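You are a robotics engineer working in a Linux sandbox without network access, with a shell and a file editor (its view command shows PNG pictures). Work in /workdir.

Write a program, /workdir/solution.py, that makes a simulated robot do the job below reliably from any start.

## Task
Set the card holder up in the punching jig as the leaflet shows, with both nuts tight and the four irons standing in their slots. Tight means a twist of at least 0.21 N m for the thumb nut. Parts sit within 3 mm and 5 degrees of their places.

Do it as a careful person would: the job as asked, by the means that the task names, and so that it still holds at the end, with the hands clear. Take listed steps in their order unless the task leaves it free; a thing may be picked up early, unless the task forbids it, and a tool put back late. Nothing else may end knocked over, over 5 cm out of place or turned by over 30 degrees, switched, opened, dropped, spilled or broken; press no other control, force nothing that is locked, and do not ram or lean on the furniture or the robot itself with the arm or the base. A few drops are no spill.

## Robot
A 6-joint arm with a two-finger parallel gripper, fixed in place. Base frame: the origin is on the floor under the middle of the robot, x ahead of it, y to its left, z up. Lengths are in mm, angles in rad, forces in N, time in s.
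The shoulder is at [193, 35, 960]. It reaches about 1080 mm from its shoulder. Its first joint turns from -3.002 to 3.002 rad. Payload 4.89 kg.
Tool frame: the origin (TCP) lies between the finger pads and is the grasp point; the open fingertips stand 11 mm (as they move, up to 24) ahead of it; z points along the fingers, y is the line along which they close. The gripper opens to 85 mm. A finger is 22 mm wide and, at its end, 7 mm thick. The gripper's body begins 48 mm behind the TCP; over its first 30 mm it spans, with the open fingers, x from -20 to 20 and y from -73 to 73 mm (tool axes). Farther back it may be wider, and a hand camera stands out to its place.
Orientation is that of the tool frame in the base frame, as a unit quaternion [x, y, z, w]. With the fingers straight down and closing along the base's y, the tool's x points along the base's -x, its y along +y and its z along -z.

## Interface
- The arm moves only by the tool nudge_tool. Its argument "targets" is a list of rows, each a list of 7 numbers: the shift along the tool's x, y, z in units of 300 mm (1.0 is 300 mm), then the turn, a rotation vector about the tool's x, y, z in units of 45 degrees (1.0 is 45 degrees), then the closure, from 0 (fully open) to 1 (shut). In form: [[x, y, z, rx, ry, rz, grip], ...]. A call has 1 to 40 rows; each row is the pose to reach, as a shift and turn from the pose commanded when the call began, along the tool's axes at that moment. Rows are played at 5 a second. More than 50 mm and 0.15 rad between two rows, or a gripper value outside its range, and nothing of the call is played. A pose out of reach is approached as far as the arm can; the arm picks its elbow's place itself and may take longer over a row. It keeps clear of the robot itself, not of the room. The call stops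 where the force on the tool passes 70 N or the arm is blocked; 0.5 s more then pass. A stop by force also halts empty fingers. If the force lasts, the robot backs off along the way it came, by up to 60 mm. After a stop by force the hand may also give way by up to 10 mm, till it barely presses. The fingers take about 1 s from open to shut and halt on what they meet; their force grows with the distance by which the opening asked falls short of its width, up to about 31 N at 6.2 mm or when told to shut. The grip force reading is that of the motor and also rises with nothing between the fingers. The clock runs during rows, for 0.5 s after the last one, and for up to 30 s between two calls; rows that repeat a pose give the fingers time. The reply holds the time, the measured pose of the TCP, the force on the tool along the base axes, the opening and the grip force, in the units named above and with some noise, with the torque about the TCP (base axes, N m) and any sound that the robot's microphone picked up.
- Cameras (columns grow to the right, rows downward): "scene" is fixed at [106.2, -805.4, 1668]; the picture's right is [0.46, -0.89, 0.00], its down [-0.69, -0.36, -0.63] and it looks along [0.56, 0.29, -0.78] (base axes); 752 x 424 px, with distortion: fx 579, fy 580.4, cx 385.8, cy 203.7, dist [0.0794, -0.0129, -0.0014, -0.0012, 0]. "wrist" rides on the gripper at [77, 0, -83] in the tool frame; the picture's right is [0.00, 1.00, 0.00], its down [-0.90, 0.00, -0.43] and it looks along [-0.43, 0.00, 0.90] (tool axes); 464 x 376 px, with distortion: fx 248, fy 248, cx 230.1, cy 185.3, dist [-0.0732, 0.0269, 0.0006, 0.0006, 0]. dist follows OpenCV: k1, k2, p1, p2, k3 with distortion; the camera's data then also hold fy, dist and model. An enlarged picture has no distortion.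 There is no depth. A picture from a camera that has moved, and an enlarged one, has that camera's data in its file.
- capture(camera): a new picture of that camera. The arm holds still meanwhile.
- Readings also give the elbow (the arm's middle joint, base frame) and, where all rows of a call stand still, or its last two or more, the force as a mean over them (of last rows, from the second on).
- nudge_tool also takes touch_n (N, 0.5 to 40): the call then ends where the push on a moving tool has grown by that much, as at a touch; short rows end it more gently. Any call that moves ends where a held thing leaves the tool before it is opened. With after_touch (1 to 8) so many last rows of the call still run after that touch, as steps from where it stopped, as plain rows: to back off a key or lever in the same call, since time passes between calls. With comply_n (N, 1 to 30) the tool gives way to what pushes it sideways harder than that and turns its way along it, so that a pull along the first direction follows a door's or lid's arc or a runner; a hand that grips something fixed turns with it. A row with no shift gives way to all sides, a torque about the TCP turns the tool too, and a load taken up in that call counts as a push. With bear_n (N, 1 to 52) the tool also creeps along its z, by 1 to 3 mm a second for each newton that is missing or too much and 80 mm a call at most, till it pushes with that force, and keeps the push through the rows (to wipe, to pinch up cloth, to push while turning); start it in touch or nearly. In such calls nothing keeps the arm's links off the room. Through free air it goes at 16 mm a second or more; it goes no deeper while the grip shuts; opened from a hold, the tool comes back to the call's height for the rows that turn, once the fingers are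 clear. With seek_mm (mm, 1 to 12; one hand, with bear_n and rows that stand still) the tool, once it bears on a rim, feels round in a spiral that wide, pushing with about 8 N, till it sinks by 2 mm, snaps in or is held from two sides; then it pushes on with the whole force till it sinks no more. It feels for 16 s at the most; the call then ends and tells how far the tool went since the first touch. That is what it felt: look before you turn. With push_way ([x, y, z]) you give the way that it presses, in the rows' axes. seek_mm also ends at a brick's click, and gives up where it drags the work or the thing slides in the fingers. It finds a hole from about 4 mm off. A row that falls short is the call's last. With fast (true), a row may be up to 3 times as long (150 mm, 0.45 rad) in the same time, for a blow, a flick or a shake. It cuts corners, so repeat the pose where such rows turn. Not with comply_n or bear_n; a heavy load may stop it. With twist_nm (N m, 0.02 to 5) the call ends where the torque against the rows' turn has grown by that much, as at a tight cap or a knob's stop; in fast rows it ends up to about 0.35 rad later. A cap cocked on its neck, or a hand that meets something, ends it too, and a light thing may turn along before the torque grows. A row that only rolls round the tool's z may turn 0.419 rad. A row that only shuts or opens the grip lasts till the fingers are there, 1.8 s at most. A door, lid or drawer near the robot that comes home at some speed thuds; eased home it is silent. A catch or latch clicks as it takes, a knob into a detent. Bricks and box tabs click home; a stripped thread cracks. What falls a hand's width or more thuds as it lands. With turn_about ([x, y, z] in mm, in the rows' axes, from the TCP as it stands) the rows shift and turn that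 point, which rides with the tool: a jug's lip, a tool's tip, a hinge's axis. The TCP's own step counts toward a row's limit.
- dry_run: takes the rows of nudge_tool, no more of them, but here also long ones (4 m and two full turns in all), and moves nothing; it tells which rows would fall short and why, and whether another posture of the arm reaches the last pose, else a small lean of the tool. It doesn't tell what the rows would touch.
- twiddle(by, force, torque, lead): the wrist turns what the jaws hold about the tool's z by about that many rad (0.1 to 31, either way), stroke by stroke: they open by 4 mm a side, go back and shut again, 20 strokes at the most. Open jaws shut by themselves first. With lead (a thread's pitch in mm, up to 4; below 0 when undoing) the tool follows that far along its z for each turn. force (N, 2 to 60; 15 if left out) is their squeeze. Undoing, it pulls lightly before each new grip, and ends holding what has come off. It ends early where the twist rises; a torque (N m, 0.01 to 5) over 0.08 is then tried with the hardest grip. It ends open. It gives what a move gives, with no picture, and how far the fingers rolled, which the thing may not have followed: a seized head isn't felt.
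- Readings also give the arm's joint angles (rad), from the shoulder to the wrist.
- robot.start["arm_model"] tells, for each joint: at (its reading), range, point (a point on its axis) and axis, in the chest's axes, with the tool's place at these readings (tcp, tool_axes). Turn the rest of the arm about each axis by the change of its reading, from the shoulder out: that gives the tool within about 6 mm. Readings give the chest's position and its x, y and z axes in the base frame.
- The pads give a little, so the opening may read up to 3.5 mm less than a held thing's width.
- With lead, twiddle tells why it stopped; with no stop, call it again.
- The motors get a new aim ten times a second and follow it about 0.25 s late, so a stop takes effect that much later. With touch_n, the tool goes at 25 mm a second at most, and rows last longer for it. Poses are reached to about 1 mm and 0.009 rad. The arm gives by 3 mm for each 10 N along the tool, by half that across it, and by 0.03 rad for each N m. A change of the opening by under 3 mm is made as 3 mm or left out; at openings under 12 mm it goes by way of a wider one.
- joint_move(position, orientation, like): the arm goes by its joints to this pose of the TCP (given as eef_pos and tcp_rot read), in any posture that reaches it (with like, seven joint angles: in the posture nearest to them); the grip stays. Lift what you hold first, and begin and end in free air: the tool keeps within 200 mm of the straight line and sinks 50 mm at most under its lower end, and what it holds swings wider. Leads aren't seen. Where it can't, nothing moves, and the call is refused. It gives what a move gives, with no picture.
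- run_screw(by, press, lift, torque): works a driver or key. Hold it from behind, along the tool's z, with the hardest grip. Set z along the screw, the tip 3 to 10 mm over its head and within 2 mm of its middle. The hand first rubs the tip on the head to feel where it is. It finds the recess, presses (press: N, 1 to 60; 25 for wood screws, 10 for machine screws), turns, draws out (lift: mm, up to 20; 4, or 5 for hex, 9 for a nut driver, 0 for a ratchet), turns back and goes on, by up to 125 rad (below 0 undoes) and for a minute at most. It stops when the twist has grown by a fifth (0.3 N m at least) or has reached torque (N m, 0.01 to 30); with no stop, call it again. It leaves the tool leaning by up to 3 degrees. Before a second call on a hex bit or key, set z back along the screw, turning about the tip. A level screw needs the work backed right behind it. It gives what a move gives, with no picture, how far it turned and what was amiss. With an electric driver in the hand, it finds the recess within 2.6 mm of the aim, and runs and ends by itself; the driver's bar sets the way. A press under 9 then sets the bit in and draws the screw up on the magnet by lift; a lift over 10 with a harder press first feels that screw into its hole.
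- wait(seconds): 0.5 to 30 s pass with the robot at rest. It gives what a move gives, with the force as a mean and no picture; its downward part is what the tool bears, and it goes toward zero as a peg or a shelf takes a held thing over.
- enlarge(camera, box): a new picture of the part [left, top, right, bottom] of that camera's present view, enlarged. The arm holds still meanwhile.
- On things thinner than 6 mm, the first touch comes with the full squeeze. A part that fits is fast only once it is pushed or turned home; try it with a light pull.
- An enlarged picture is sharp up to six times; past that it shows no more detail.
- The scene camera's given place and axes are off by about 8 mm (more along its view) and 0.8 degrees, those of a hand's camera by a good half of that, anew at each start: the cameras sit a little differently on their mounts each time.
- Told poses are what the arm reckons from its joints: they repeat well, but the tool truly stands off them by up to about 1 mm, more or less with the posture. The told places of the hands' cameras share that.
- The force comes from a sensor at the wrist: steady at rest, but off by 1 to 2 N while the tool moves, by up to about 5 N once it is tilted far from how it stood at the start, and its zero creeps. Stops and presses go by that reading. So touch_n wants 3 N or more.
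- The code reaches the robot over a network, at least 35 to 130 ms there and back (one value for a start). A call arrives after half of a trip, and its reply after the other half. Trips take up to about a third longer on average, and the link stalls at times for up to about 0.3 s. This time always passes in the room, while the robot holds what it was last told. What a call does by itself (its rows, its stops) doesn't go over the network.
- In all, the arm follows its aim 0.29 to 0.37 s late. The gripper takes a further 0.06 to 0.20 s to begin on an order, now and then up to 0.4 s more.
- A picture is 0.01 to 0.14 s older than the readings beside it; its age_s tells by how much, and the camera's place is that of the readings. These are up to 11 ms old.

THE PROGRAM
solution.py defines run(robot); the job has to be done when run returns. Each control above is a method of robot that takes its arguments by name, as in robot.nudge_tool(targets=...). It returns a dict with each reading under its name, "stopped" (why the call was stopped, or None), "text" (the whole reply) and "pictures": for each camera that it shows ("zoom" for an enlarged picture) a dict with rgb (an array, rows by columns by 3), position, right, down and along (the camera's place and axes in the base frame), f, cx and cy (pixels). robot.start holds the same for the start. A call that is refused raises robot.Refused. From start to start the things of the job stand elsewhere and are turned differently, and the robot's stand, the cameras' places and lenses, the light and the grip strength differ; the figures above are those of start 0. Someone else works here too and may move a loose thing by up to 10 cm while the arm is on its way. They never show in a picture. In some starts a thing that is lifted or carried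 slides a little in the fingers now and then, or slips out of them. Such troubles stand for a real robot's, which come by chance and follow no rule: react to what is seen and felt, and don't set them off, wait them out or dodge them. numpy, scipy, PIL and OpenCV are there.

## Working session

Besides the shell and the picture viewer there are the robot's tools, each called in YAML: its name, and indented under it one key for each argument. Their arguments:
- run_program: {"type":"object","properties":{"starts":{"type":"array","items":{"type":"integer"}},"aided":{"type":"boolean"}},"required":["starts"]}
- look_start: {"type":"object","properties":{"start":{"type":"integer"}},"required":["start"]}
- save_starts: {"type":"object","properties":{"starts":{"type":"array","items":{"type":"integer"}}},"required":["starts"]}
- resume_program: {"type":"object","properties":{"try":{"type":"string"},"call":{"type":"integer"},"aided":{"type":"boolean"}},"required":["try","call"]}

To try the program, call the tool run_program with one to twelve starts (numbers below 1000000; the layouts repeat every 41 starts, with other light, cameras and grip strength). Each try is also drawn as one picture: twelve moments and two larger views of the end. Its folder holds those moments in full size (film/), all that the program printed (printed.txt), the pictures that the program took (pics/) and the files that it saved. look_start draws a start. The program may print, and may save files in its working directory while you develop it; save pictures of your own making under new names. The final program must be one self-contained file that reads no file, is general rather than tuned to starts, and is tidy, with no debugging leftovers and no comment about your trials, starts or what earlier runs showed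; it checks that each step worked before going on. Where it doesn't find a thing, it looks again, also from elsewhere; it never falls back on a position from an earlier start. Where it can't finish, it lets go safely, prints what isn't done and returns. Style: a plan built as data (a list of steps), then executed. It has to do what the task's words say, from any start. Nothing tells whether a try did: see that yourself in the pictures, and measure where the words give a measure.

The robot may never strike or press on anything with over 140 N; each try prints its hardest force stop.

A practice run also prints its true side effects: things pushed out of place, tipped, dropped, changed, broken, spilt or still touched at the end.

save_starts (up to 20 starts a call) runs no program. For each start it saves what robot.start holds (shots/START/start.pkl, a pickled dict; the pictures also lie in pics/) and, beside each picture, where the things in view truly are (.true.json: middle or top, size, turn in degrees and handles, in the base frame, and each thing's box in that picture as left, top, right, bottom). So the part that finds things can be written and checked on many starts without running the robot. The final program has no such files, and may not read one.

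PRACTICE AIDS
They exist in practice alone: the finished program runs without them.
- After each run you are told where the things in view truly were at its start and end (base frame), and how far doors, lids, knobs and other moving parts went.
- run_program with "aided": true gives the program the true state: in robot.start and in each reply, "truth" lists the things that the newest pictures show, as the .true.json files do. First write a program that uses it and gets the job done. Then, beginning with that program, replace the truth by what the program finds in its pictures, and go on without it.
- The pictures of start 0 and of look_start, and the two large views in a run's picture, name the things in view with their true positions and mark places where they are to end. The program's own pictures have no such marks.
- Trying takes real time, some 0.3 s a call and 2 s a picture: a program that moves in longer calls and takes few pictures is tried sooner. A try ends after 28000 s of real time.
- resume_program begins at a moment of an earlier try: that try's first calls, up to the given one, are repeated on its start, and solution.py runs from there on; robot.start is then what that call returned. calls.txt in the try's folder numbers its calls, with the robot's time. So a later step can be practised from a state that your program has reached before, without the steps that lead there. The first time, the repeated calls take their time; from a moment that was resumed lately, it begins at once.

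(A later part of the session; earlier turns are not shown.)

```bash
cd /workdir && ls src dev runs | head -120 && wc -l src/*
```

```text
dev:
e1.py
e2.py
e3.py
e4.py
e5.py
g1.py
g2.py
g3.py
g4.py
geo.py
hook.py
lib.py
lib2.py
mk.py
mont.py
p1.py
p2.py
p3.py
p4.py
p5.py
p6.py
s1.py
s2.py
s3.py
s4.py
s5.py
t1.py
t2.py
t3.py
t4.py
t5.py
t6.py
t7.py
t8.py
u1.py
v1.py
v2.py
v3.py
v4.py
v5.py
w1.py
x1.py

runs:
002_start0
003_start0
004_start2
005_start2
006_start2
007_start2
008_start2
009_start2
010_start2
011_start2
012_start2
013_start2
014_start0
014_start1
014_start10
014_start14
014_start16
014_start3
014_start4
014_start5
014_start6
014_start7
014_start8
014_start9
015_start0
016_start0
017_start0
018_start3
018_start8
019_start1
019_start3
019_start4
019_start5
020_start1
021_start1
022_start1
023_start1
024_start4
024_start5
024_start8
025_start4
025_start5
025_start8
026_start10
026_start6
026_start7
026_start9
027_start1
027_start14
027_start18
027_start4
027_start5
027_start8

src:
a_head.py
b_arm.py
c_eye.py
d_search.py
e_things.py
f_bench.py
g_work.py
   78 src/a_head.py
  175 src/b_arm.py
  217 src/c_eye.py
   93 src/d_search.py
  247 src/e_things.py
  291 src/f_bench.py
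  352 src/g_work.py
 1453 total
```

```bash
cd /workdir && cat src/a_*.py src/b_*.py src/c_*.py
```

```text
"""Set the card holder up in the punching jig, in the order that the leaflet shows.

Lengths are in mm and angles in rad. A pose is a 4x4 matrix. A part's frame lies in the
middle of its top face, with x along its long side and z up.
"""
import math
from contextlib import suppress
from dataclasses import dataclass, replace
from functools import lru_cache
from itertools import product

import cv2
import numpy as np
from scipy.ndimage import gaussian_filter1d
from scipy.spatial.distance import cdist
from scipy.spatial.transform import Rotation


class Trouble(Exception):
    """A step did not work as it should."""


# ---------------------------------------------------------------- geometry

UP = np.array([0.0, 0.0, 1.0])


def wrap(angle, period=2 * math.pi):
    return (angle + period / 2) % period - period / 2


def unit(vectors):
    return vectors / (np.linalg.norm(vectors, axis=-1, keepdims=True) + 1e-12)


def turned(vector):
    return cv2.Rodrigues(np.asarray(vector, float))[0]


def turn_of(matrix):
    return Rotation.from_matrix(matrix).as_rotvec()


def frame(place, axes):
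    pose = np.eye(4)
    pose[:3, :3], pose[:3, 3] = axes, place
    return pose


def level(x, y, z, yaw=0.0):
    return frame((x, y, z), turned((0, 0, yaw)))


def carry(pose, points):
    return np.asarray(points, float) @ pose[:3, :3].T + pose[:3, 3]


def yaw_of(pose):
    return math.atan2(pose[1, 0], pose[0, 0])


def tilt_of(pose):
    return math.acos(min(1.0, pose[2, 2]))


def stepped(pose, step):
    """The pose, shifted along and turned about its own axes."""
    return pose @ frame(step[:3], turned(step[3:]))


def seen_from(base, pose):
    return np.linalg.inv(base) @ pose


def apart(a, b):
    """Level distance between two poses."""
    return float(np.linalg.norm(a[:2, 3] - b[:2, 3]))


# ---------------------------------------------------------------- the arm

FINGERS_DOWN = frame((0, 0, 0), np.diag([-1.0, 1.0, -1.0]))
FULL_GAP = 85.0
WRIST_RANGE = 2.95
WRIST_BACK, WRIST_LINK, STRETCH = 242.0, 100.0, 810.0


def tip_reach(gap):
    """How far the fingertips stand ahead of the TCP at this opening."""
    return float(np.interp(gap, (0, 15, 30, 50, 60, 70.4, 78, 85), (24, 24.2, 23.7, 21.2, 19.1, 16.2, 13.6, 10.9)))


def tool_at(place, yaw, lean=0.0):
    """Fingers down, or leaning the way of yaw; the hand camera stands behind the TCP and looks that way."""
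    return stepped(level(*place, yaw), (0, 0, 0, 0, -lean, 0)) @ FINGERS_DOWN


def heading(tool):
    return math.atan2(-tool[0, 1], tool[1, 1])


def lean_of(tool):
    return math.acos(min(1.0, -tool[2, 2]))


def raised(pose, height):
    return level(0, 0, height) @ pose


def at_height(pose, z):
    return raised(pose, z - pose[2, 3])


class Arm:
    """Moves to poses in the base frame. Rows count from the commanded pose, which is not
    told, so a small Kalman filter keeps track of it from the measured ones."""

    SCATTER = np.diag([0.35 ** 2] * 2 + [0.6 ** 2] + [0.003 ** 2] * 3)

    def __init__(self, robot):
        self.robot = robot
        model = robot.start["arm_model"]
        self.axis = np.array(model["point"][0][:2]) + robot.start["chest position"][:2]
        self.shoulder_z = robot.start["chest position"][2]
        self.side = abs(np.dot(np.subtract(model["tcp"], model["point"][0]), model["axis"][1]))
        self.opening = robot.start["finger_gap"]
        self.lost_at = None
        self.read(robot.start)
        self.resync()

    def read(self, reply):
        self.reply = reply
        self.pose = frame(reply["eef_pos"], Rotation.from_quat(reply["tcp_rot"]).as_matrix())
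        self.gap = reply["finger_gap"]
        self.twist = reply["moment"][2]
        self.joints = reply["joint angles"]
        return reply

    def resync(self):
        self.aim, self.doubt = self.pose.copy(), 4 * self.SCATTER

    def polar(self, place):
        x, y = np.asarray(place)[:2] - self.axis
        return math.hypot(x, y), math.atan2(y, x)

    def shoulder_turn(self, place):
        radius, bearing = self.polar(place)
        return bearing - math.asin(min(1.0, self.side / radius))

    def wrist(self, tool):
        """The middles of the wrist's outer and inner joint, and the inner one's axis."""
        outer = carry(tool, (0, 0, -WRIST_BACK))
        turn = self.shoulder_turn(outer)
        across = np.array([-math.sin(turn), math.cos(turn), 0])
        return outer, outer - WRIST_LINK * unit(np.cross(tool[:3, 2], across)), across

    def wrist_turn(self, tool):
        return math.atan2(*self.wrist(tool)[2] @ tool[:3, :2])

    def ceiling(self, tool):
        """The greatest height at which the arm reaches this place with the tool turned so."""
        _, inner, across = self.wrist(at_height(tool, 0))
        out = (inner[:2] - self.axis) @ (across[1], -across[0])
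        return self.shoulder_z - inner[2] + math.sqrt(STRETCH ** 2 - out ** 2) if 150 < out < STRETCH else 0.0

    def reaches(self, tool):
        return tool[2, 3] < self.ceiling(tool) and abs(self.wrist_turn(tool)) < WRIST_RANGE

    def path(self, goal, stride):
        """Poses from the present aim to the goal: round the robot, and with the wrist in its range."""
        start = self.aim
        (r0, b0), (r1, b1) = self.polar(start[:3, 3]), self.polar(goal[:3, 3])
        b1 = b0 + wrap(b1 - b0)
        wrist_now = self.joints[6] + wrap(self.wrist_turn(start) - self.joints[6])
        swing = wrap(self.shoulder_turn(goal[:3, 3]) - self.shoulder_turn(start[:3, 3])) - self.wrist_turn(goal) + wrist_now
        swing += wrap(heading(goal) - heading(start) - swing)
        rest = turn_of((turned((0, 0, swing)) @ start[:3, :3]).T @ goal[:3, :3])
        length = math.hypot(r1 - r0, max(r0, r1) * (b1 - b0), goal[2, 3] - start[2, 3])
        count = max(1, math.ceil(length / stride), math.ceil((abs(swing) + np.linalg.norm(rest)) / 0.14))
        shares = np.arange(1, count + 1) / count
        if count > 1 and stride > 15:
            shares = np.r_[0.4 / count, shares[:-1], 1 - 0.3 / count, 1]
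        poses = []
        for s in shares:
            radius, bearing = r0 + s * (r1 - r0), b0 + s * (b1 - b0)
            place = (*(self.axis + radius * np.array([math.cos(bearing), math.sin(bearing)])),
                     start[2, 3] + s * (goal[2, 3] - start[2, 3]))
            poses.append(frame(place, turned((0, 0, s * swing)) @ start[:3, :3] @ turned(s * rest)))
        return poses

    def play(self, poses, **options):
        """One call of rows. Returns why it stopped, or None."""
        start, closure = self.aim, min(1.0, max(0.0, 1 - self.opening / FULL_GAP))
        rows = [[*map(float, step[:3, 3] / 300), *map(float, turn_of(step[:3, :3]) / (math.pi / 4)), closure]
                for step in (seen_from(start, pose) for pose in poses)]
        why = self.read(self.robot.nudge_tool(targets=rows, **options))["stopped"]
        way = poses[-1][:3, 3] - start[:3, 3]
        if why and "left the tool" in why:
            self.lost_at = self.pose
        if why and "row's line" in why and 0 < np.linalg.norm(way) and np.allclose(start[:3, :3], poses[-1][:3, :3], atol=0.01):
            way = way / np.linalg.norm(way)
            self.aim = frame(start[:3, 3] + way * (way @ (self.pose - start)[:3, 3]), start[:3, :3])
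            self.doubt[:3, :3] += np.outer(way, way)
        elif why or set(options) - {"touch_n"}:
            self.resync()
        elif np.linalg.norm((self.pose - poses[-1])[:3, 3]) > 5:
            self.resync()
            why = "it fell short"
        else:
            self.aim = poses[-1]
            if not options and any(apart(pose, start) > 1.5 or abs(pose[2, 0] - start[2, 0]) + abs(pose[2, 1] - start[2, 1]) > 0.01 for pose in poses):
                self.track(way)
        return why

    def track(self, way):
        lever = np.eye(6)
        lever[:3, 3:] = np.cross(np.eye(3), way).T
        doubt = lever @ self.doubt @ lever.T + 0.01 * self.SCATTER
        gain = doubt @ np.linalg.inv(doubt + self.SCATTER)
        step = gain @ np.r_[(self.pose - self.aim)[:3, 3], turn_of(self.pose[:3, :3] @ self.aim[:3, :3].T)]
        self.aim = frame(self.aim[:3, 3] + step[:3], turned(step[3:]) @ self.aim[:3, :3])
        self.doubt = (np.eye(6) - gain) @ doubt

    def move(self, *goals, stride=40.0, **options):
        """Go through the goals in turn. Returns why the arm stopped short, or None."""
        for goal in goals:
            poses = self.path(goal, stride)
            size = 40 if np.allclose(goal[:3, :3], self.aim[:3, :3], atol=0.5) and len(poses) < 39 else 20
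            for first in range(0, len(poses), size):
                part = poses[first:first + size]
                why = self.play(part + part[-1:], **options)
                if why:
                    return why
        return None

    def settle(self, goal, point, within):
        """The arm comes to rest up to a millimetre off its aim, and elsewhere after each little nod.
        Nod until this point of the tool stands over its place at the goal."""
        for count in range(12):
            if np.linalg.norm((carry(goal, point) - carry(self.pose, point))[:2]) < within + 0.02 * count:
                return
            nod = stepped(goal, (0, 0, 0, 0.02 * math.cos(2.4 * count), 0.02 * math.sin(2.4 * count), 0))
            self.play([nod, nod, goal, goal])

    def fingers(self, opening):
        self.opening = opening
        return self.play([self.aim] * 3)

    def twiddle(self, **options):
        why = self.read(self.robot.twiddle(**options))["stopped"]
        self.opening = self.gap
        self.resync()
        return why

# ---------------------------------------------------------------- pictures


class View:
    """One picture, with the camera's place corrected by the error of its mount."""

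    def __init__(self, picture, mount=np.zeros(6)):
        self.rgb = picture["rgb"].astype(np.float32)
        u, _, vt = np.linalg.svd(np.array([picture["right"], picture["down"], picture["along"]]).T)
        self.told = frame(picture["position"], u @ vt)
        self.focal = np.array([picture["f"], picture.get("fy", picture["f"])])
        self.centre = np.array([picture["cx"], picture["cy"]])
        self.dist = picture.get("dist", np.zeros(5))
        self.remount(mount)

    def remount(self, mount):
        self.camera = stepped(self.told, mount)
        self.eye = self.camera[:3, 3]

    def project(self, points):
        local = (np.asarray(points, float) - self.eye) @ self.camera[:3, :3]
        flat = local[..., :2] / np.maximum(local[..., 2:], 1.0)
        if np.any(self.dist):
            square = np.minimum((flat ** 2).sum(-1, keepdims=True), 2.0)
            flat = flat * (1 + self.dist[0] * square + self.dist[1] * square ** 2)
        return flat * self.focal + self.centre

    def shows(self, pixels, margin=3):
        size = np.array(self.rgb.shape[1::-1])
        return ((pixels > margin) & (pixels < size - 1 - margin)).all(-1)

    def sample(self, pixels):
        pixels = pixels.astype(np.float32)
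        return cv2.remap(self.rgb, pixels[..., 0], pixels[..., 1], cv2.INTER_LINEAR, borderMode=cv2.BORDER_REPLICATE)


def tones(rgb):
    """Log colours: steps in them do not depend on the exposure or the colour cast."""
    return np.log(rgb + 12.0)


@dataclass
class Outline:
    """Points on a part's edges, in its frame."""
    points: np.ndarray
    along: np.ndarray       # the edge's direction
    outward: np.ndarray     # away from the part
    wall: np.ndarray        # height of the wall below, whose foot is the edge seen from outside
    tints: np.ndarray = None    # mixes of log colours, one of which falls across the edge

    def hollow(self):
        return replace(self, outward=-self.outward)

    def tinted(self, *tints):
        return replace(self, tints=np.array(tints, float))

    def seen(self, eye):
        """The edges of walls that face the eye move down to the wall's foot."""
        facing = ((eye - self.points) * self.outward).sum(1) > 0
        return replace(self, points=self.points - np.outer(facing * self.wall, UP))


class Solid:
    """A part made of convex pieces, each given by its corners, and the edges that show within its silhouette."""

    def __init__(self, pieces, spacing, tints, marks=()):
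        self.pieces, self.spacing, self.tints, self.marks = pieces, spacing, np.array(tints, float), marks
        self.points, self.wall = np.concatenate(pieces), np.zeros(1)

    def seen(self, eye):
        """The silhouette from this place."""
        ahead = unit(self.points.mean(0) - eye)
        right = unit(np.cross(ahead, (0.36, 0.48, 0.8)))
        plane = np.linalg.norm(eye) * np.array([right, np.cross(right, ahead)]).T

        def flat(points):
            return (points - eye) @ plane / ((points - eye) @ ahead)[:, None]

        hulls = [piece[cv2.convexHull(flat(piece).astype(np.float32), returnPoints=False)[:, 0]] for piece in self.pieces]
        sides = [(corners, unit(np.roll(corners, -1, 0) - corners)[:, ::-1] * (1, -1)) for corners in map(flat, hulls)]
        points, along = [], []
        for k, hull in enumerate(hulls):
            edges = np.roll(hull, -1, 0) - hull
            marks = np.r_[0, np.cumsum(np.linalg.norm(np.roll(sides[k][0], -1, 0) - sides[k][0], axis=1))]
            stops = np.arange(self.spacing / 2, marks[-1], self.spacing)
            edge = np.searchsorted(marks, stops) - 1
            spots = hull[edge] + edges[edge] * ((stops - marks[edge]) / np.diff(marks)[edge])[:, None]
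            free = np.ones(len(spots), bool)
            for corners, normals in sides[:k] + sides[k + 1:]:
                free &= (flat(spots) @ normals.T - (corners * normals).sum(1)).max(1) > 0.1
            points.append(spots[free])
            along.append(unit(edges[edge][free]))
        points, along = np.concatenate(points), np.concatenate(along)
        silhouette = Outline(points, along, unit(np.cross(points - eye, along)), np.zeros(len(points)))
        return joined([silhouette, *self.marks]).tinted(*self.tints)


def slabs(*sections, at=(0, 0)):
    """The corners of level rectangles, each given by half its length and width, and its height."""
    return np.array([(at[0] + i * half_x, at[1] + j * half_y, z) for half_x, half_y, z in sections for i in (-1, 1) for j in (-1, 1)])


def drum(radius, top, foot):
    return np.concatenate([ring(radius, 32, (0, 0, z)).points for z in (top, foot)])


def curve(points, wall=0.0, face=UP):
    """An edge through these points, running anticlockwise round a face."""
    points = np.asarray(points, float)
    along = unit(np.gradient(points, axis=0))
    return Outline(points, along, np.cross(along, face), np.full(len(points), float(wall)))


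def line(a, b, spacing, margin=0.0, wall=0.0, face=UP):
    a, b = np.array(a, float), np.array(b, float)
    length = np.linalg.norm(b - a)
    shares = np.linspace(margin, length - margin, max(2, int((length - 2 * margin) / spacing) + 1)) / length
    return curve(a + shares[:, None] * (b - a), wall, face)


def joined(outlines):
    return Outline(*(np.concatenate([getattr(each, name) for each in outlines]) for name in ("points", "along", "outward", "wall")))


def box(half_x, half_y, spacing, margin, at=(0, 0, 0), wall=0.0):
    corners = np.array([(-half_x, -half_y, 0), (half_x, -half_y, 0), (half_x, half_y, 0), (-half_x, half_y, 0)]) + at
    return joined([line(corners[k - 1], corners[k], spacing, margin, wall) for k in range(4)])


def ring(radius, count, at=(0, 0, 0), wall=0.0, arc=2 * math.pi):
    angles = math.pi + ((np.arange(count) + 0.5) / count - 0.5) * arc
    outward = np.c_[np.cos(angles), np.sin(angles), np.zeros(count)]
    return Outline(outward * radius + at, np.cross(UP, outward), outward, np.full(count, float(wall)))


def trace(view, outline, pose, reach):
    """Look for the edge within reach (mm) of each point. Returns the points, where in the picture
    their edges are, the edges' normals there, which were found, and the pixels to a mm."""
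    outline = outline.seen(carry(np.linalg.inv(pose), view.eye))
    points = outline.points
    pixels = view.project(carry(pose, points))
    along = unit(view.project(carry(pose, points + 0.1 * outline.along)) - pixels)
    normals = along[:, ::-1] * (1, -1)
    normals *= np.sign(((view.project(carry(pose, points + 0.1 * outline.outward)) - pixels) * normals).sum(1))[:, None]
    scale = view.focal[0] / np.linalg.norm(pose[:3, 3] - view.eye)
    span = math.ceil(max(2.0, reach * scale))
    offsets = np.arange(-span - 3, span + 3.01, 0.5)
    across = pixels[:, None] + normals[:, None] * offsets[None, :, None]
    colours = sum(view.sample(across + k * along[:, None]) for k in (-2, -1, 0, 1, 2)) / 5
    slope = 2 * gaussian_filter1d(colours, 2.0, axis=1, order=1, mode="nearest")
    fall = (-(slope / (colours + 12.0)) @ outline.tints.T).max(2)
    steep = np.linalg.norm(slope, axis=2)
    rows = np.arange(len(points))
    peak = (fall * np.exp(-0.5 * (offsets / span) ** 2))[:, 6:-6].argmax(1) + 6
    near = peak[:, None] + np.arange(-3, 4)
    best = near[rows, steep[rows[:, None], near].argmax(1)]
    before, top, after = (steep[rows, best + k] for k in (-1, 0, 1))
    found_at = offsets[best] + 0.5 * np.clip(0.5 * (before - after) / np.minimum(before - 2 * top + after, -1e-6), -1, 1)
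    found = view.shows(pixels) & (fall[rows, peak] > 0.018) & (top > 1.5)
    return points, pixels + normals * found_at[:, None], normals, found, scale


def solve(misses, sigmas, start, softness):
    """Robust least squares; sigmas tell how far each unknown is likely to be from zero."""
    sigmas, values = np.asarray(sigmas, float), np.array(start, float)
    free = np.flatnonzero(sigmas)
    for _ in range(4):
        miss = misses(values)
        slopes = np.stack([(misses(values + 1e-3 * sigmas * (np.arange(len(sigmas)) == k)) - miss) / 1e-3 for k in free], 1)
        weights = 1 / (softness ** 2 + miss ** 2) / (1 + (miss / (3 * softness)) ** 2)
        normal = slopes.T @ (slopes * weights[:, None]) + np.eye(len(free))
        values[free] -= sigmas[free] * np.linalg.solve(normal, slopes.T @ (weights * miss) + values[free] / sigmas[free])
    return values


def edge_misses(views, traces, pose):
    """How far (mm) the traced edges lie from where the pose puts them."""
    return np.concatenate([((view.project(carry(pose, points[found])) - edges[found]) * normals[found]).sum(1) / scale
                           for view, (points, edges, normals, found, scale) in zip(views, traces)])


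def agreement(views, traces, pose):
    """The share of the outline that lies on edges, among the edges of the direction that fares worst."""
    within = max(0.35, 0.9 / min(scale for *_, scale in traces))
    ways = np.concatenate([normals[found] for _, _, normals, found, _ in traces])[np.abs(edge_misses(views, traces, pose)) < within]
    whole = np.concatenate([normals * np.where(view.shows(edges), 1.0, 0.4)[:, None] for view, (_, edges, normals, *_) in zip(views, traces)])
    return float(np.linalg.eigvals(np.linalg.solve(whole.T @ whole + 1e-6 * np.eye(2), ways.T @ ways)).real.min())


def refine(views, shape, guess, sigmas, reach, about=None):
    """Fit a shape to the pictures, by shifts and turns in its own frame or in another.
    Returns its pose and how well it agrees with them."""
    about, step = guess if about is None else about, np.zeros(6)

    def posed(step):
        return stepped(about, step) @ seen_from(about, guess)

    for span in [reach * 0.55 ** k for k in range(8) if reach * 0.55 ** k > 0.6] + [0.6, 0.6]:
        traces = [trace(view, shape, posed(step), span) for view in views]
        step = solve(lambda values: edge_misses(views, traces, posed(values)), sigmas, step, span / 4)
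    return posed(step), agreement(views, traces, posed(step))


def calibrate(views, outline, guess):
    """Find the error of the hand camera's mount, and the pose of a level part that all the views show."""
    values = np.zeros(9)

    def posed(values):
        for view in views:
            view.remount(values[:6])
        return stepped(guess, np.r_[values[6:8], 0, 0, 0, values[8]])

    for span in (9, 6, 3.5, 2, 1, 0.7):
        traces = [trace(view, outline, posed(values), span) for view in views]
        values = solve(lambda values: edge_misses(views, traces, posed(values)), [4] * 3 + [0.01] * 3 + [10, 10, 0.05], values, span / 4)
    return values[:6], posed(values), agreement(views, traces, posed(values))
```

```bash
cd /workdir && cat src/d_*.py src/e_*.py
```

```text
def plan_view(view, centre, half, cell):
    """The picture as a map of the level plane through centre, and which of its cells the camera sees."""
    steps = np.arange(-half, half + 1) * cell
    pixels = view.project(np.stack([*np.meshgrid(steps, steps), np.zeros((len(steps),) * 2)], -1) + centre)
    blur = 0.4 * cell * view.focal[0] / np.linalg.norm(centre - view.eye)
    rgb = cv2.GaussianBlur(view.rgb, (0, 0), blur) if blur > 0.5 else view.rgb
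    pixels = np.clip(pixels, -10, 10000).astype(np.float32)
    return cv2.remap(rgb, pixels[..., 0], pixels[..., 1], cv2.INTER_LINEAR, borderMode=cv2.BORDER_REPLICATE), view.shows(pixels)


def edge_maps(rgb, seen, tint, directions):
    """For each direction, how clearly the tint falls that way at or beside each cell."""
    feature = cv2.GaussianBlur((tones(rgb) @ tint).astype(np.float32), (0, 0), 0.8)
    fall = -np.stack(np.gradient(feature)[::-1], -1)
    size = np.linalg.norm(fall, axis=-1) + 1e-6
    clear = seen * size ** 2 / (size ** 2 + 0.05 ** 2)
    maps = []
    for angle in np.arange(directions) * 2 * math.pi / directions:
        agree = np.maximum(0, fall @ (math.cos(angle), math.sin(angle)) / size) ** 8
        maps.append(cv2.blur(cv2.dilate((clear * agree).astype(np.float32), np.ones((3, 3))), (2, 2)))
    return np.array(maps)


def stencil(shape, pose, eye, centre, cell, directions):
    """Some points of the outline, cast from the eye on the map round centre: their cells and the directions that they face."""
    outline = shape.seen(carry(np.linalg.inv(pose), eye))
    picks = np.linspace(0, len(outline.points) - 1, min(len(outline.points), 64)).astype(int)

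    def cast(points):
        rays = carry(pose, points[picks]) - eye
        return (eye - centre + rays * (centre[2] - eye[2]) / rays[:, 2:])[:, :2]

    points = cast(outline.points)
    ways = (cast(outline.points + 0.1 * outline.along) - points)[:, ::-1] * (1, -1)
    ways *= np.sign(((cast(outline.points + 0.1 * outline.outward) - points) * ways).sum(1))[:, None]
    bins = np.rint(np.arctan2(ways[:, 1], ways[:, 0]) / (2 * math.pi) * directions).astype(int) % directions
    return np.rint(points / cell).astype(int), bins


def search(views, shape, poses, radius, cell, count):
    """The likeliest among these poses, each moved level by up to radius. Returns them with their scores, from 0 to 1."""
    directions, inner = 24, math.ceil(radius / cell)
    centre = np.mean([middle_of(shape, pose) for pose in poses], axis=0) - shape.wall.mean() / 2 * UP
    eyes = [view.eye if radius < 0.4 * np.linalg.norm(view.eye - centre) else centre + 1e4 * UP for view in views]
    stencils = [[stencil(shape, pose, eye, centre, cell, directions) for eye in eyes] for pose in poses]
    rim, side = max(np.abs(cells).max() for each in stencils for cells, _ in each) + 1, 2 * inner + 1
    maps = [np.max([edge_maps(rgb, seen, tint, directions) for tint in shape.tints], axis=0)
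            for rgb, seen in (plan_view(view, centre, inner + rim, cell) for view in views)]
    best, which = np.zeros((side, side), np.float32), np.zeros((side, side), int)
    for index, each in enumerate(stencils):
        score = sum(sum(edges[k, y:y + side, x:x + side] for k, (x, y) in zip(bins, cells + rim)) / len(bins)
                    for edges, (cells, bins) in zip(maps, each)) / len(views)
        which[score > best] = index
        best = np.maximum(best, score)
    found = []
    for _ in range(count):
        row, column = np.unravel_index(best.argmax(), best.shape)
        found.append((level((column - inner - 0.5) * cell, (row - inner - 0.5) * cell, 0) @ poses[which[row, column]], float(best[row, column])))
        cv2.circle(best, (int(column), int(row)), max(2, round(0.4 * rim)), 0, -1)
    return found


def middle_of(shape, pose):
    return carry(pose, (shape.points.min(0) + shape.points.max(0)) / 2)


def size_of(shape):
    return float(np.linalg.norm(shape.points - middle_of(shape, np.eye(4)), axis=1).max())


def grain(shape):
    """The cell of a map and the step in yaw that suit a shape's size."""
    cell = float(np.clip(min(size_of(shape) / 25, np.ptp(shape.points[:, :2], axis=0).min() / 6), 0.7, 3.0))
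    return cell, 1.5 * cell / size_of(shape)


def swung(shape, pose, swing):
    """The pose, turned by steps up to swing either way about the vertical through the shape's middle."""
    step, middle = grain(shape)[1], middle_of(shape, pose)
    count = round(swing / step)
    return [level(*middle, k * step) @ level(*-middle) @ pose for k in range(-count, count + 1)]


def locate(views, shape, guess, sigmas, radius, swing, about=None):
    """The best fit within radius and swing of the guess, and its agreement."""
    fits = [refine(views, shape, guess, sigmas, 3.0, about)]
    if fits[0][1] < 0.6:
        cell = grain(shape)[0]
        fits += [refine(views, shape, pose, sigmas, 2.5 * cell, about)
                 for pose, _ in search(views, shape, swung(shape, guess, swing), radius, cell, 3)]
    return max(fits, key=lambda fit: fit[1])


# ---------------------------------------------------------------- the things

USUAL_BENCH = 750.0
TRAY_FLOOR = 5.0
STUD = (54.55, -14.0)
STUD_TOP = 36.4
SLEEVE_TOP = 40.1
THREAD_PITCH = 1.25
NUT_TOP = 54.8
NUT_RUN = 8.0           # from resting on the stud to tight
TIGHT = 0.3             # N m that the nuts are given
TIGHT_ENOUGH = 0.245    # N m that will do where the fingers slip first; 0.21 is asked


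def patch(half_x, half_y, z, at=(0, 0), spacing=14.0):
    """Points all over a level rectangle."""
    xs, ys = (np.linspace(-half, half, math.ceil(2 * half / spacing) + 1) for half in (half_x, half_y))
    return np.array([(at[0] + x, at[1] + y, z) for x in xs for y in ys])


def relief(*blocks):
    """Close points on the tops of blocks, each given by its middle, half its length and width, and its top."""
    return np.concatenate([patch(half_x, half_y, z, (x, y), 4.0) for x, y, half_x, half_y, z in blocks])


def rim(half_x, half_y):
    return [block for side in (-1, 1) for block in ((side * (half_x - 2), 0, 2, half_y, 0), (0, side * (half_y - 2), half_x, 2, 0))]


@dataclass(frozen=True, eq=False)
class Fixture:
    """The jig or a tray."""
    name: str
    outline: Outline
    height: float
    score: float        # the least that a true sighting gets
    relief: np.ndarray


@dataclass(frozen=True)
class Grip:
    width: float
    opening: float      # on the way in
    release: float      # on letting go
    depth: float        # of the fingertips under the top face
    squeeze: float = FULL_GAP
    offset: float = 0.0     # along the part's y
    turn: float = 0.0       # of the hand from the part's x


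@dataclass(frozen=True, eq=False)
class Kind:
    name: str
    outline: Outline
    half: tuple         # half its length and width
    height: float
    period: float       # the turn after which it is the same again; 0 if it is round
    grip: Grip
    tray: Fixture
    homes: tuple        # where the tray keeps it: x and y, and its top's height over the bench
    slack: float        # how far over its seat it may be let go
    guide: float = STUD_TOP     # the top of what guides it to its seat
    front: Outline = None       # what the hand camera sees of it in the fingers
    crest: np.ndarray = None    # its highest points
    body: Solid = None          # all of it, if it can fall over
    falls: tuple = ()           # the tilts and rolls at which it then lies
    neck: float = 0.0           # how far under its top it is then gripped

    def top(self):
        return patch(*self.half, 0) if self.crest is None else self.crest

    def hull(self):
        return np.concatenate([self.top(), patch(*self.half, -self.height)])

    def is_iron(self):
        return self.height > 100

    def shape(self, pose):
        """What is to be seen of it from above when it lies so."""
        return self.body if fallen(pose) else self.outline

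    def resting(self, tilt=0.0, roll=0.0):
        """Its pose from the spot under its middle, with its foot the way of x if it is tilted."""
        pose = stepped(np.eye(4), (0, 0, 0, 0, -tilt, 0)) @ level(0, 0, self.height / 2, roll)
        return raised(pose, -carry(pose, self.body.points if self.body else self.hull())[:, 2].min())


def fallen(pose):
    return tilt_of(pose) > 0.5


def pocket_outline():
    xs = np.linspace(47, -47, 24)
    return joined([line((-50, 19, 0), (-50, -19, 0), 4, 4, 1.5), line((-50, -19, 0), (50, -19, 0), 4, 5, 1.5),
                   line((50, -19, 0), (50, 19, 0), 4, 4, 1.5), curve(np.c_[xs, 15 - 4 * np.cos(xs * math.pi / 50), 0 * xs], 1.5)])


def iron_front(blade):
    """The edges of an iron seen along its blade, of which this is half the width."""
    edges = [((-4, -3.2, 0), (-4, 3.2, 0), 0.8), ((-4, -1.2, -60), (-4, 1.2, -60), 0.6), ((-blade, -1.2, -70.3), (-blade, 1.2, -70.3), 0.6)]
    for side in (-1, 1):
        edges += [((-4, 4 * side, -37), (-4, 4 * side, -55), 2), ((-4, 3.8 * side, -57.5), (-4, 2.4 * side, -65), 1.5),
                  ((-blade, 1.8 * side, -72), (-blade, 1.8 * side, -92), 2.5)]
    return joined([line(a, b, spacing, face=(-1, 0, 0)) for a, b, spacing in edges]).tinted(*ANY_STEP)


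def iron_body(blade):
    return Solid([slabs((4, 4, 0), (4, 4, -56.5), (4, 3.3, -60.5)),
                  slabs((4, 3.3, -60.5), (blade, 1.8, -70.3), (blade, 1.8, -94), (blade - 0.5, 0.5, -104.5))], 2.0, ANY_STEP)


def iron(name, blade, tints, places):
    return Kind(name, box(4, 4, 0.9, 0.8).tinted(*tints), (blade, 4), 105, math.pi,
                Grip(8, 26, 20, 26), IRON_TRAY, tuple((x, -49, 110) for x in places), 4.5, SLEEVE_TOP, iron_front(blade),
                body=iron_body(blade), falls=((math.pi / 2, 0), (math.pi / 2, math.pi / 2)), neck=22)


ANY_STEP = [sign * np.array(tint) for tint in ((0.4, 0.4, 0.4), (1, 0, -1), (1, -1, 0)) for sign in (1, -1)]
BRASS = (0, 1.2, -0.6)
SLEEVES = [((side * 45.5, 19, 0), 5.37, 10.47) for side in (-1, 1)] + [((side * 16, -28, 0), 14.45, 5.38) for side in (-1, 1)]
STUD_TOPS = joined([ring(3.4, 16, (side * STUD[0], STUD[1], STUD_TOP - 0.5)) for side in (-1, 1)]).tinted((0.7, 0, 0))

JIG = Fixture("punching jig", box(84.9, 54.9, 4, 5, wall=13).tinted((-1, 1.1, 0)), 14, 0.55,
              relief((0, 0, 85, 55, 0), *((x, y, 3, 3, 23) for x in (-36, 36) for y in (-37, 37)),
                     *((side * STUD[0], STUD[1], 3, 3, STUD_TOP) for side in (-1, 1))))
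LEATHER_TRAY = Fixture("leather tray", box(194.3, 64.3, 8, 12, wall=12).tinted((0.5, 0, 0)), 12, 0.77,
                       relief(*rim(194, 64), *((x, 0, 5, 24, 1) for x in (-28, 28)), *((x, 0, 5, 11, 0.5) for x in (97, 153))))
IRON_TRAY = Fixture("iron tray", box(149.3, 79.3, 8, 12, wall=12).tinted((0.5, 0, 0)), 12, 0.77,
                    relief(*rim(149, 79), (-70, 10, 50, 5, -1), (-70, 52, 30, 4, -1), *((x, -45, 4, 4, 1) for x in (-115, -65)),
                           *((x, -49, half, 8, 20) for x, half in ((-15, 12), (30, 16), (75, 12), (120, 16)))))

PAD = Kind("punching pad", box(50, 32, 4, 3, wall=10).tinted((0, 0, 1)), (50, 32), 10, math.pi,
           Grip(64, 78, 72, 7.5), LEATHER_TRAY, ((-125, 0, 15),), 3.0)
BACK = Kind("tan back panel", box(50, 34, 4, 5, wall=1.5).tinted((1, 0, -1)), (50, 34), 2, math.pi,
            Grip(68, 80, 75, 5, squeeze=3), LEATHER_TRAY, ((0, 0, 15),), 2.5)
POCKET = Kind("brown pocket panel", pocket_outline().tinted((0, -1, 0), (1, -1, 0)), (50, 19), 2, 2 * math.pi,
              Grip(31, 48, 36, 4.3, squeeze=3, offset=-3.5), LEATHER_TRAY, ((125, 0, 14.5),), 3.8)
PLATE = Kind("clear guide plate",
             Solid([slabs((x, y, 0), (x, y, -20.6), at=at) for at, x, y in SLEEVES], 2.5, [BRASS]),
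             (66, 34), 26.1, 2 * math.pi, Grip(20, 34, 30, 1.5, offset=2, turn=math.pi / 2), IRON_TRAY, ((-70, 30, 35.6),), 3.0,
             crest=np.concatenate([patch(x, y, 0, at) for at, x, y in SLEEVES] + [patch(8, 8, 15.3, (0, 2))]))
WASHER = Kind("fibre washer", ring(9, 32, wall=4).tinted((1, -1.2, 0)), (7, 7), 4, 0,
              Grip(18, 30, 23, 5), IRON_TRAY, ((-115, -45, 17), (-65, -45, 17)), 10.0)
NUT = Kind("thumb nut", joined([ring(13.6, 40), ring(4.45, 16).hollow()]).tinted(BRASS), (11, 11), 31, 0,
           Grip(28, 40, 40, 12), IRON_TRAY, ((50, 35, 36), (110, 35, 36)), 2.5,
           front=joined([ring(13.6, 40), ring(4.45, 16).hollow(), ring(8, 14, (0, 0, -31), arc=2.4)]).tinted(BRASS),
           body=Solid([drum(13.7, 0, -12), drum(8, -12, -31)], 1.5, [BRASS]), falls=((1.28, 0), (math.pi, 0)), neck=6)
NARROW = iron("narrow stitching iron", 7, [(0, 0, 0.7)], (-15, 75))
WIDE = iron("wide stitching iron", 11, [(-1, 0, 1), (-0.5, 0, 0)], (30, 120))
KINDS = (PAD, BACK, POCKET, PLATE, WASHER, NUT, NARROW, WIDE)

# The leaflet leans back behind the iron tray; these points, in that tray's frame, cover it with some room to spare.
LEAFLET = np.array([(x, 95 - 0.2 * x + back, min(265, 1.37 * back) - IRON_TRAY.height)
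                    for x in range(-140, 341, 20) for back in range(0, 241, 15)])


@lru_cache(maxsize=None)
def hand_points(gap):
    """Points on the hand and its camera, in the tool's frame."""
    fingers = [patch(half_x, out / 2, z, (0, side * (gap + out) / 2))
               for side in (-1, 1) for half_x, out, z in ((11, 8, tip_reach(gap)), (11, 10, 3), (14, 22, -15), (14, 26, -32))]
    body = [patch(*section) for section in ((20, max(55, gap / 2 + 31), -48), (38, 60, -80), (42, 45, -115), (42, 42, -150))]
    return np.concatenate(fingers + body + [patch(28, 25, z, (72, 0)) for z in (-62, -100)])


@lru_cache(maxsize=None)
def fingertip_points(*gaps):
    """Close points on the ends of the fingers at these openings, in the tool's frame."""
    return np.concatenate([patch(11, 3.5, tip_reach(gap) - back, (0, side * (gap / 2 + 3.5)), 4.0)
                           for gap in gaps for side in (-1, 1) for back in (0, 8, 16, 24)])


def clearance(points, tops, slack):
    """The least room between these points and the things under these tops."""
    return float(np.maximum(cdist(points[:, :2], tops[:, :2]) - slack, points[:, 2:] - tops[:, 2]).min(initial=99))


@lru_cache(maxsize=None)
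def pinch(width, lean, below, above):
    """The leaning tool's pose when its pads reach so far below the origin, and are centred on it up to so far above."""
    tool = tool_at((0, 0, 0), 0, lean)
    pad = carry(tool, [(x, 0, tip_reach(width) - back) for x in range(-11, 12) for back in range(37)])
    lowest = pad[:, 2].min()
    return level(-pad[pad[:, 2] < lowest + below + above, 0].mean(), 0, -below - lowest) @ tool


def grasp_of(kind, turn=0.0, lean=0.0, shift=0.0):
    """The tool's pose in the frame of an upright part, turned, leaning and shifted along the part so."""
    grip = kind.grip
    return level(shift, grip.offset, 0, grip.turn + turn) @ pinch(grip.width, lean, grip.depth, kind.top()[:, 2].max())


@dataclass(eq=False)
class Part:
    """One of the loose things."""
    kind: Kind
    home: np.ndarray                # its place in the tray
    pose: np.ndarray                # where it was last seen or let go
    astray: bool = False            # it lies elsewhere than at home
    lost_near: np.ndarray = None    # where it went missing, as long as it has to be looked for

    def grasp(self, turn, lean, shift):
        """The tool's pose for taking it."""
        kind, tilt, foot = self.kind, tilt_of(self.pose), -self.pose[:3, 2]
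        if not fallen(self.pose):
            return self.pose @ grasp_of(kind, turn, lean, shift)
        neck = carry(self.pose, (0, 0, -kind.neck - shift))
        girth = kind.grip.width / 2 * math.sin(tilt) + kind.neck * max(0.0, -math.cos(tilt))
        return level(*neck, math.atan2(foot[1], foot[0]) + turn) @ pinch(kind.grip.width, lean, min(girth - 1.3, 8), girth)

    def hold(self, tool):
        """Its pose in the frame of the tool that takes it; a round part counts as turned with the fingers."""
        turn = 0 if self.kind.period else heading(seen_from(self.pose, tool))
        return seen_from(tool, self.pose @ level(0, 0, 0, turn))


@dataclass(frozen=True, eq=False)
class Step:
    action: str
    kind: Kind = None
    seat: np.ndarray = None     # in the jig's frame
    where: str = ""

    def __str__(self):
        return " ".join(filter(None, (self.action, "the", self.where, self.kind.name if self.kind else "bench")))


def on_stud(side, z):
    return level(side * STUD[0], STUD[1], z, math.pi / 2)


SIDES = (("left", -1), ("right", 1))
PLAN = [
    Step("survey"),
    Step("lay", PAD, level(0, 0, 10)),
    Step("lay", BACK, level(0, 0, 12)),
    Step("lay", POCKET, level(0, -15, 14)),
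    Step("lay", PLATE, level(0, 0, SLEEVE_TOP)),
    *(Step("lay", WASHER, on_stud(side, 23.5), where) for where, side in SIDES),
    *(Step(action, NUT, on_stud(side, NUT_TOP + rise), where)
      for where, side in SIDES for action, rise in (("start", NUT_RUN), ("screw down", 0))),
    *(Step("tighten", NUT, on_stud(side, NUT_TOP), where) for where, side in SIDES),
    *(Step("stand", NARROW, level(side * 45.5, 19, 117, math.pi / 2), where) for where, side in SIDES),
    *(Step("stand", WIDE, level(side * 16, -28, 119), where) for where, side in SIDES),
]
```

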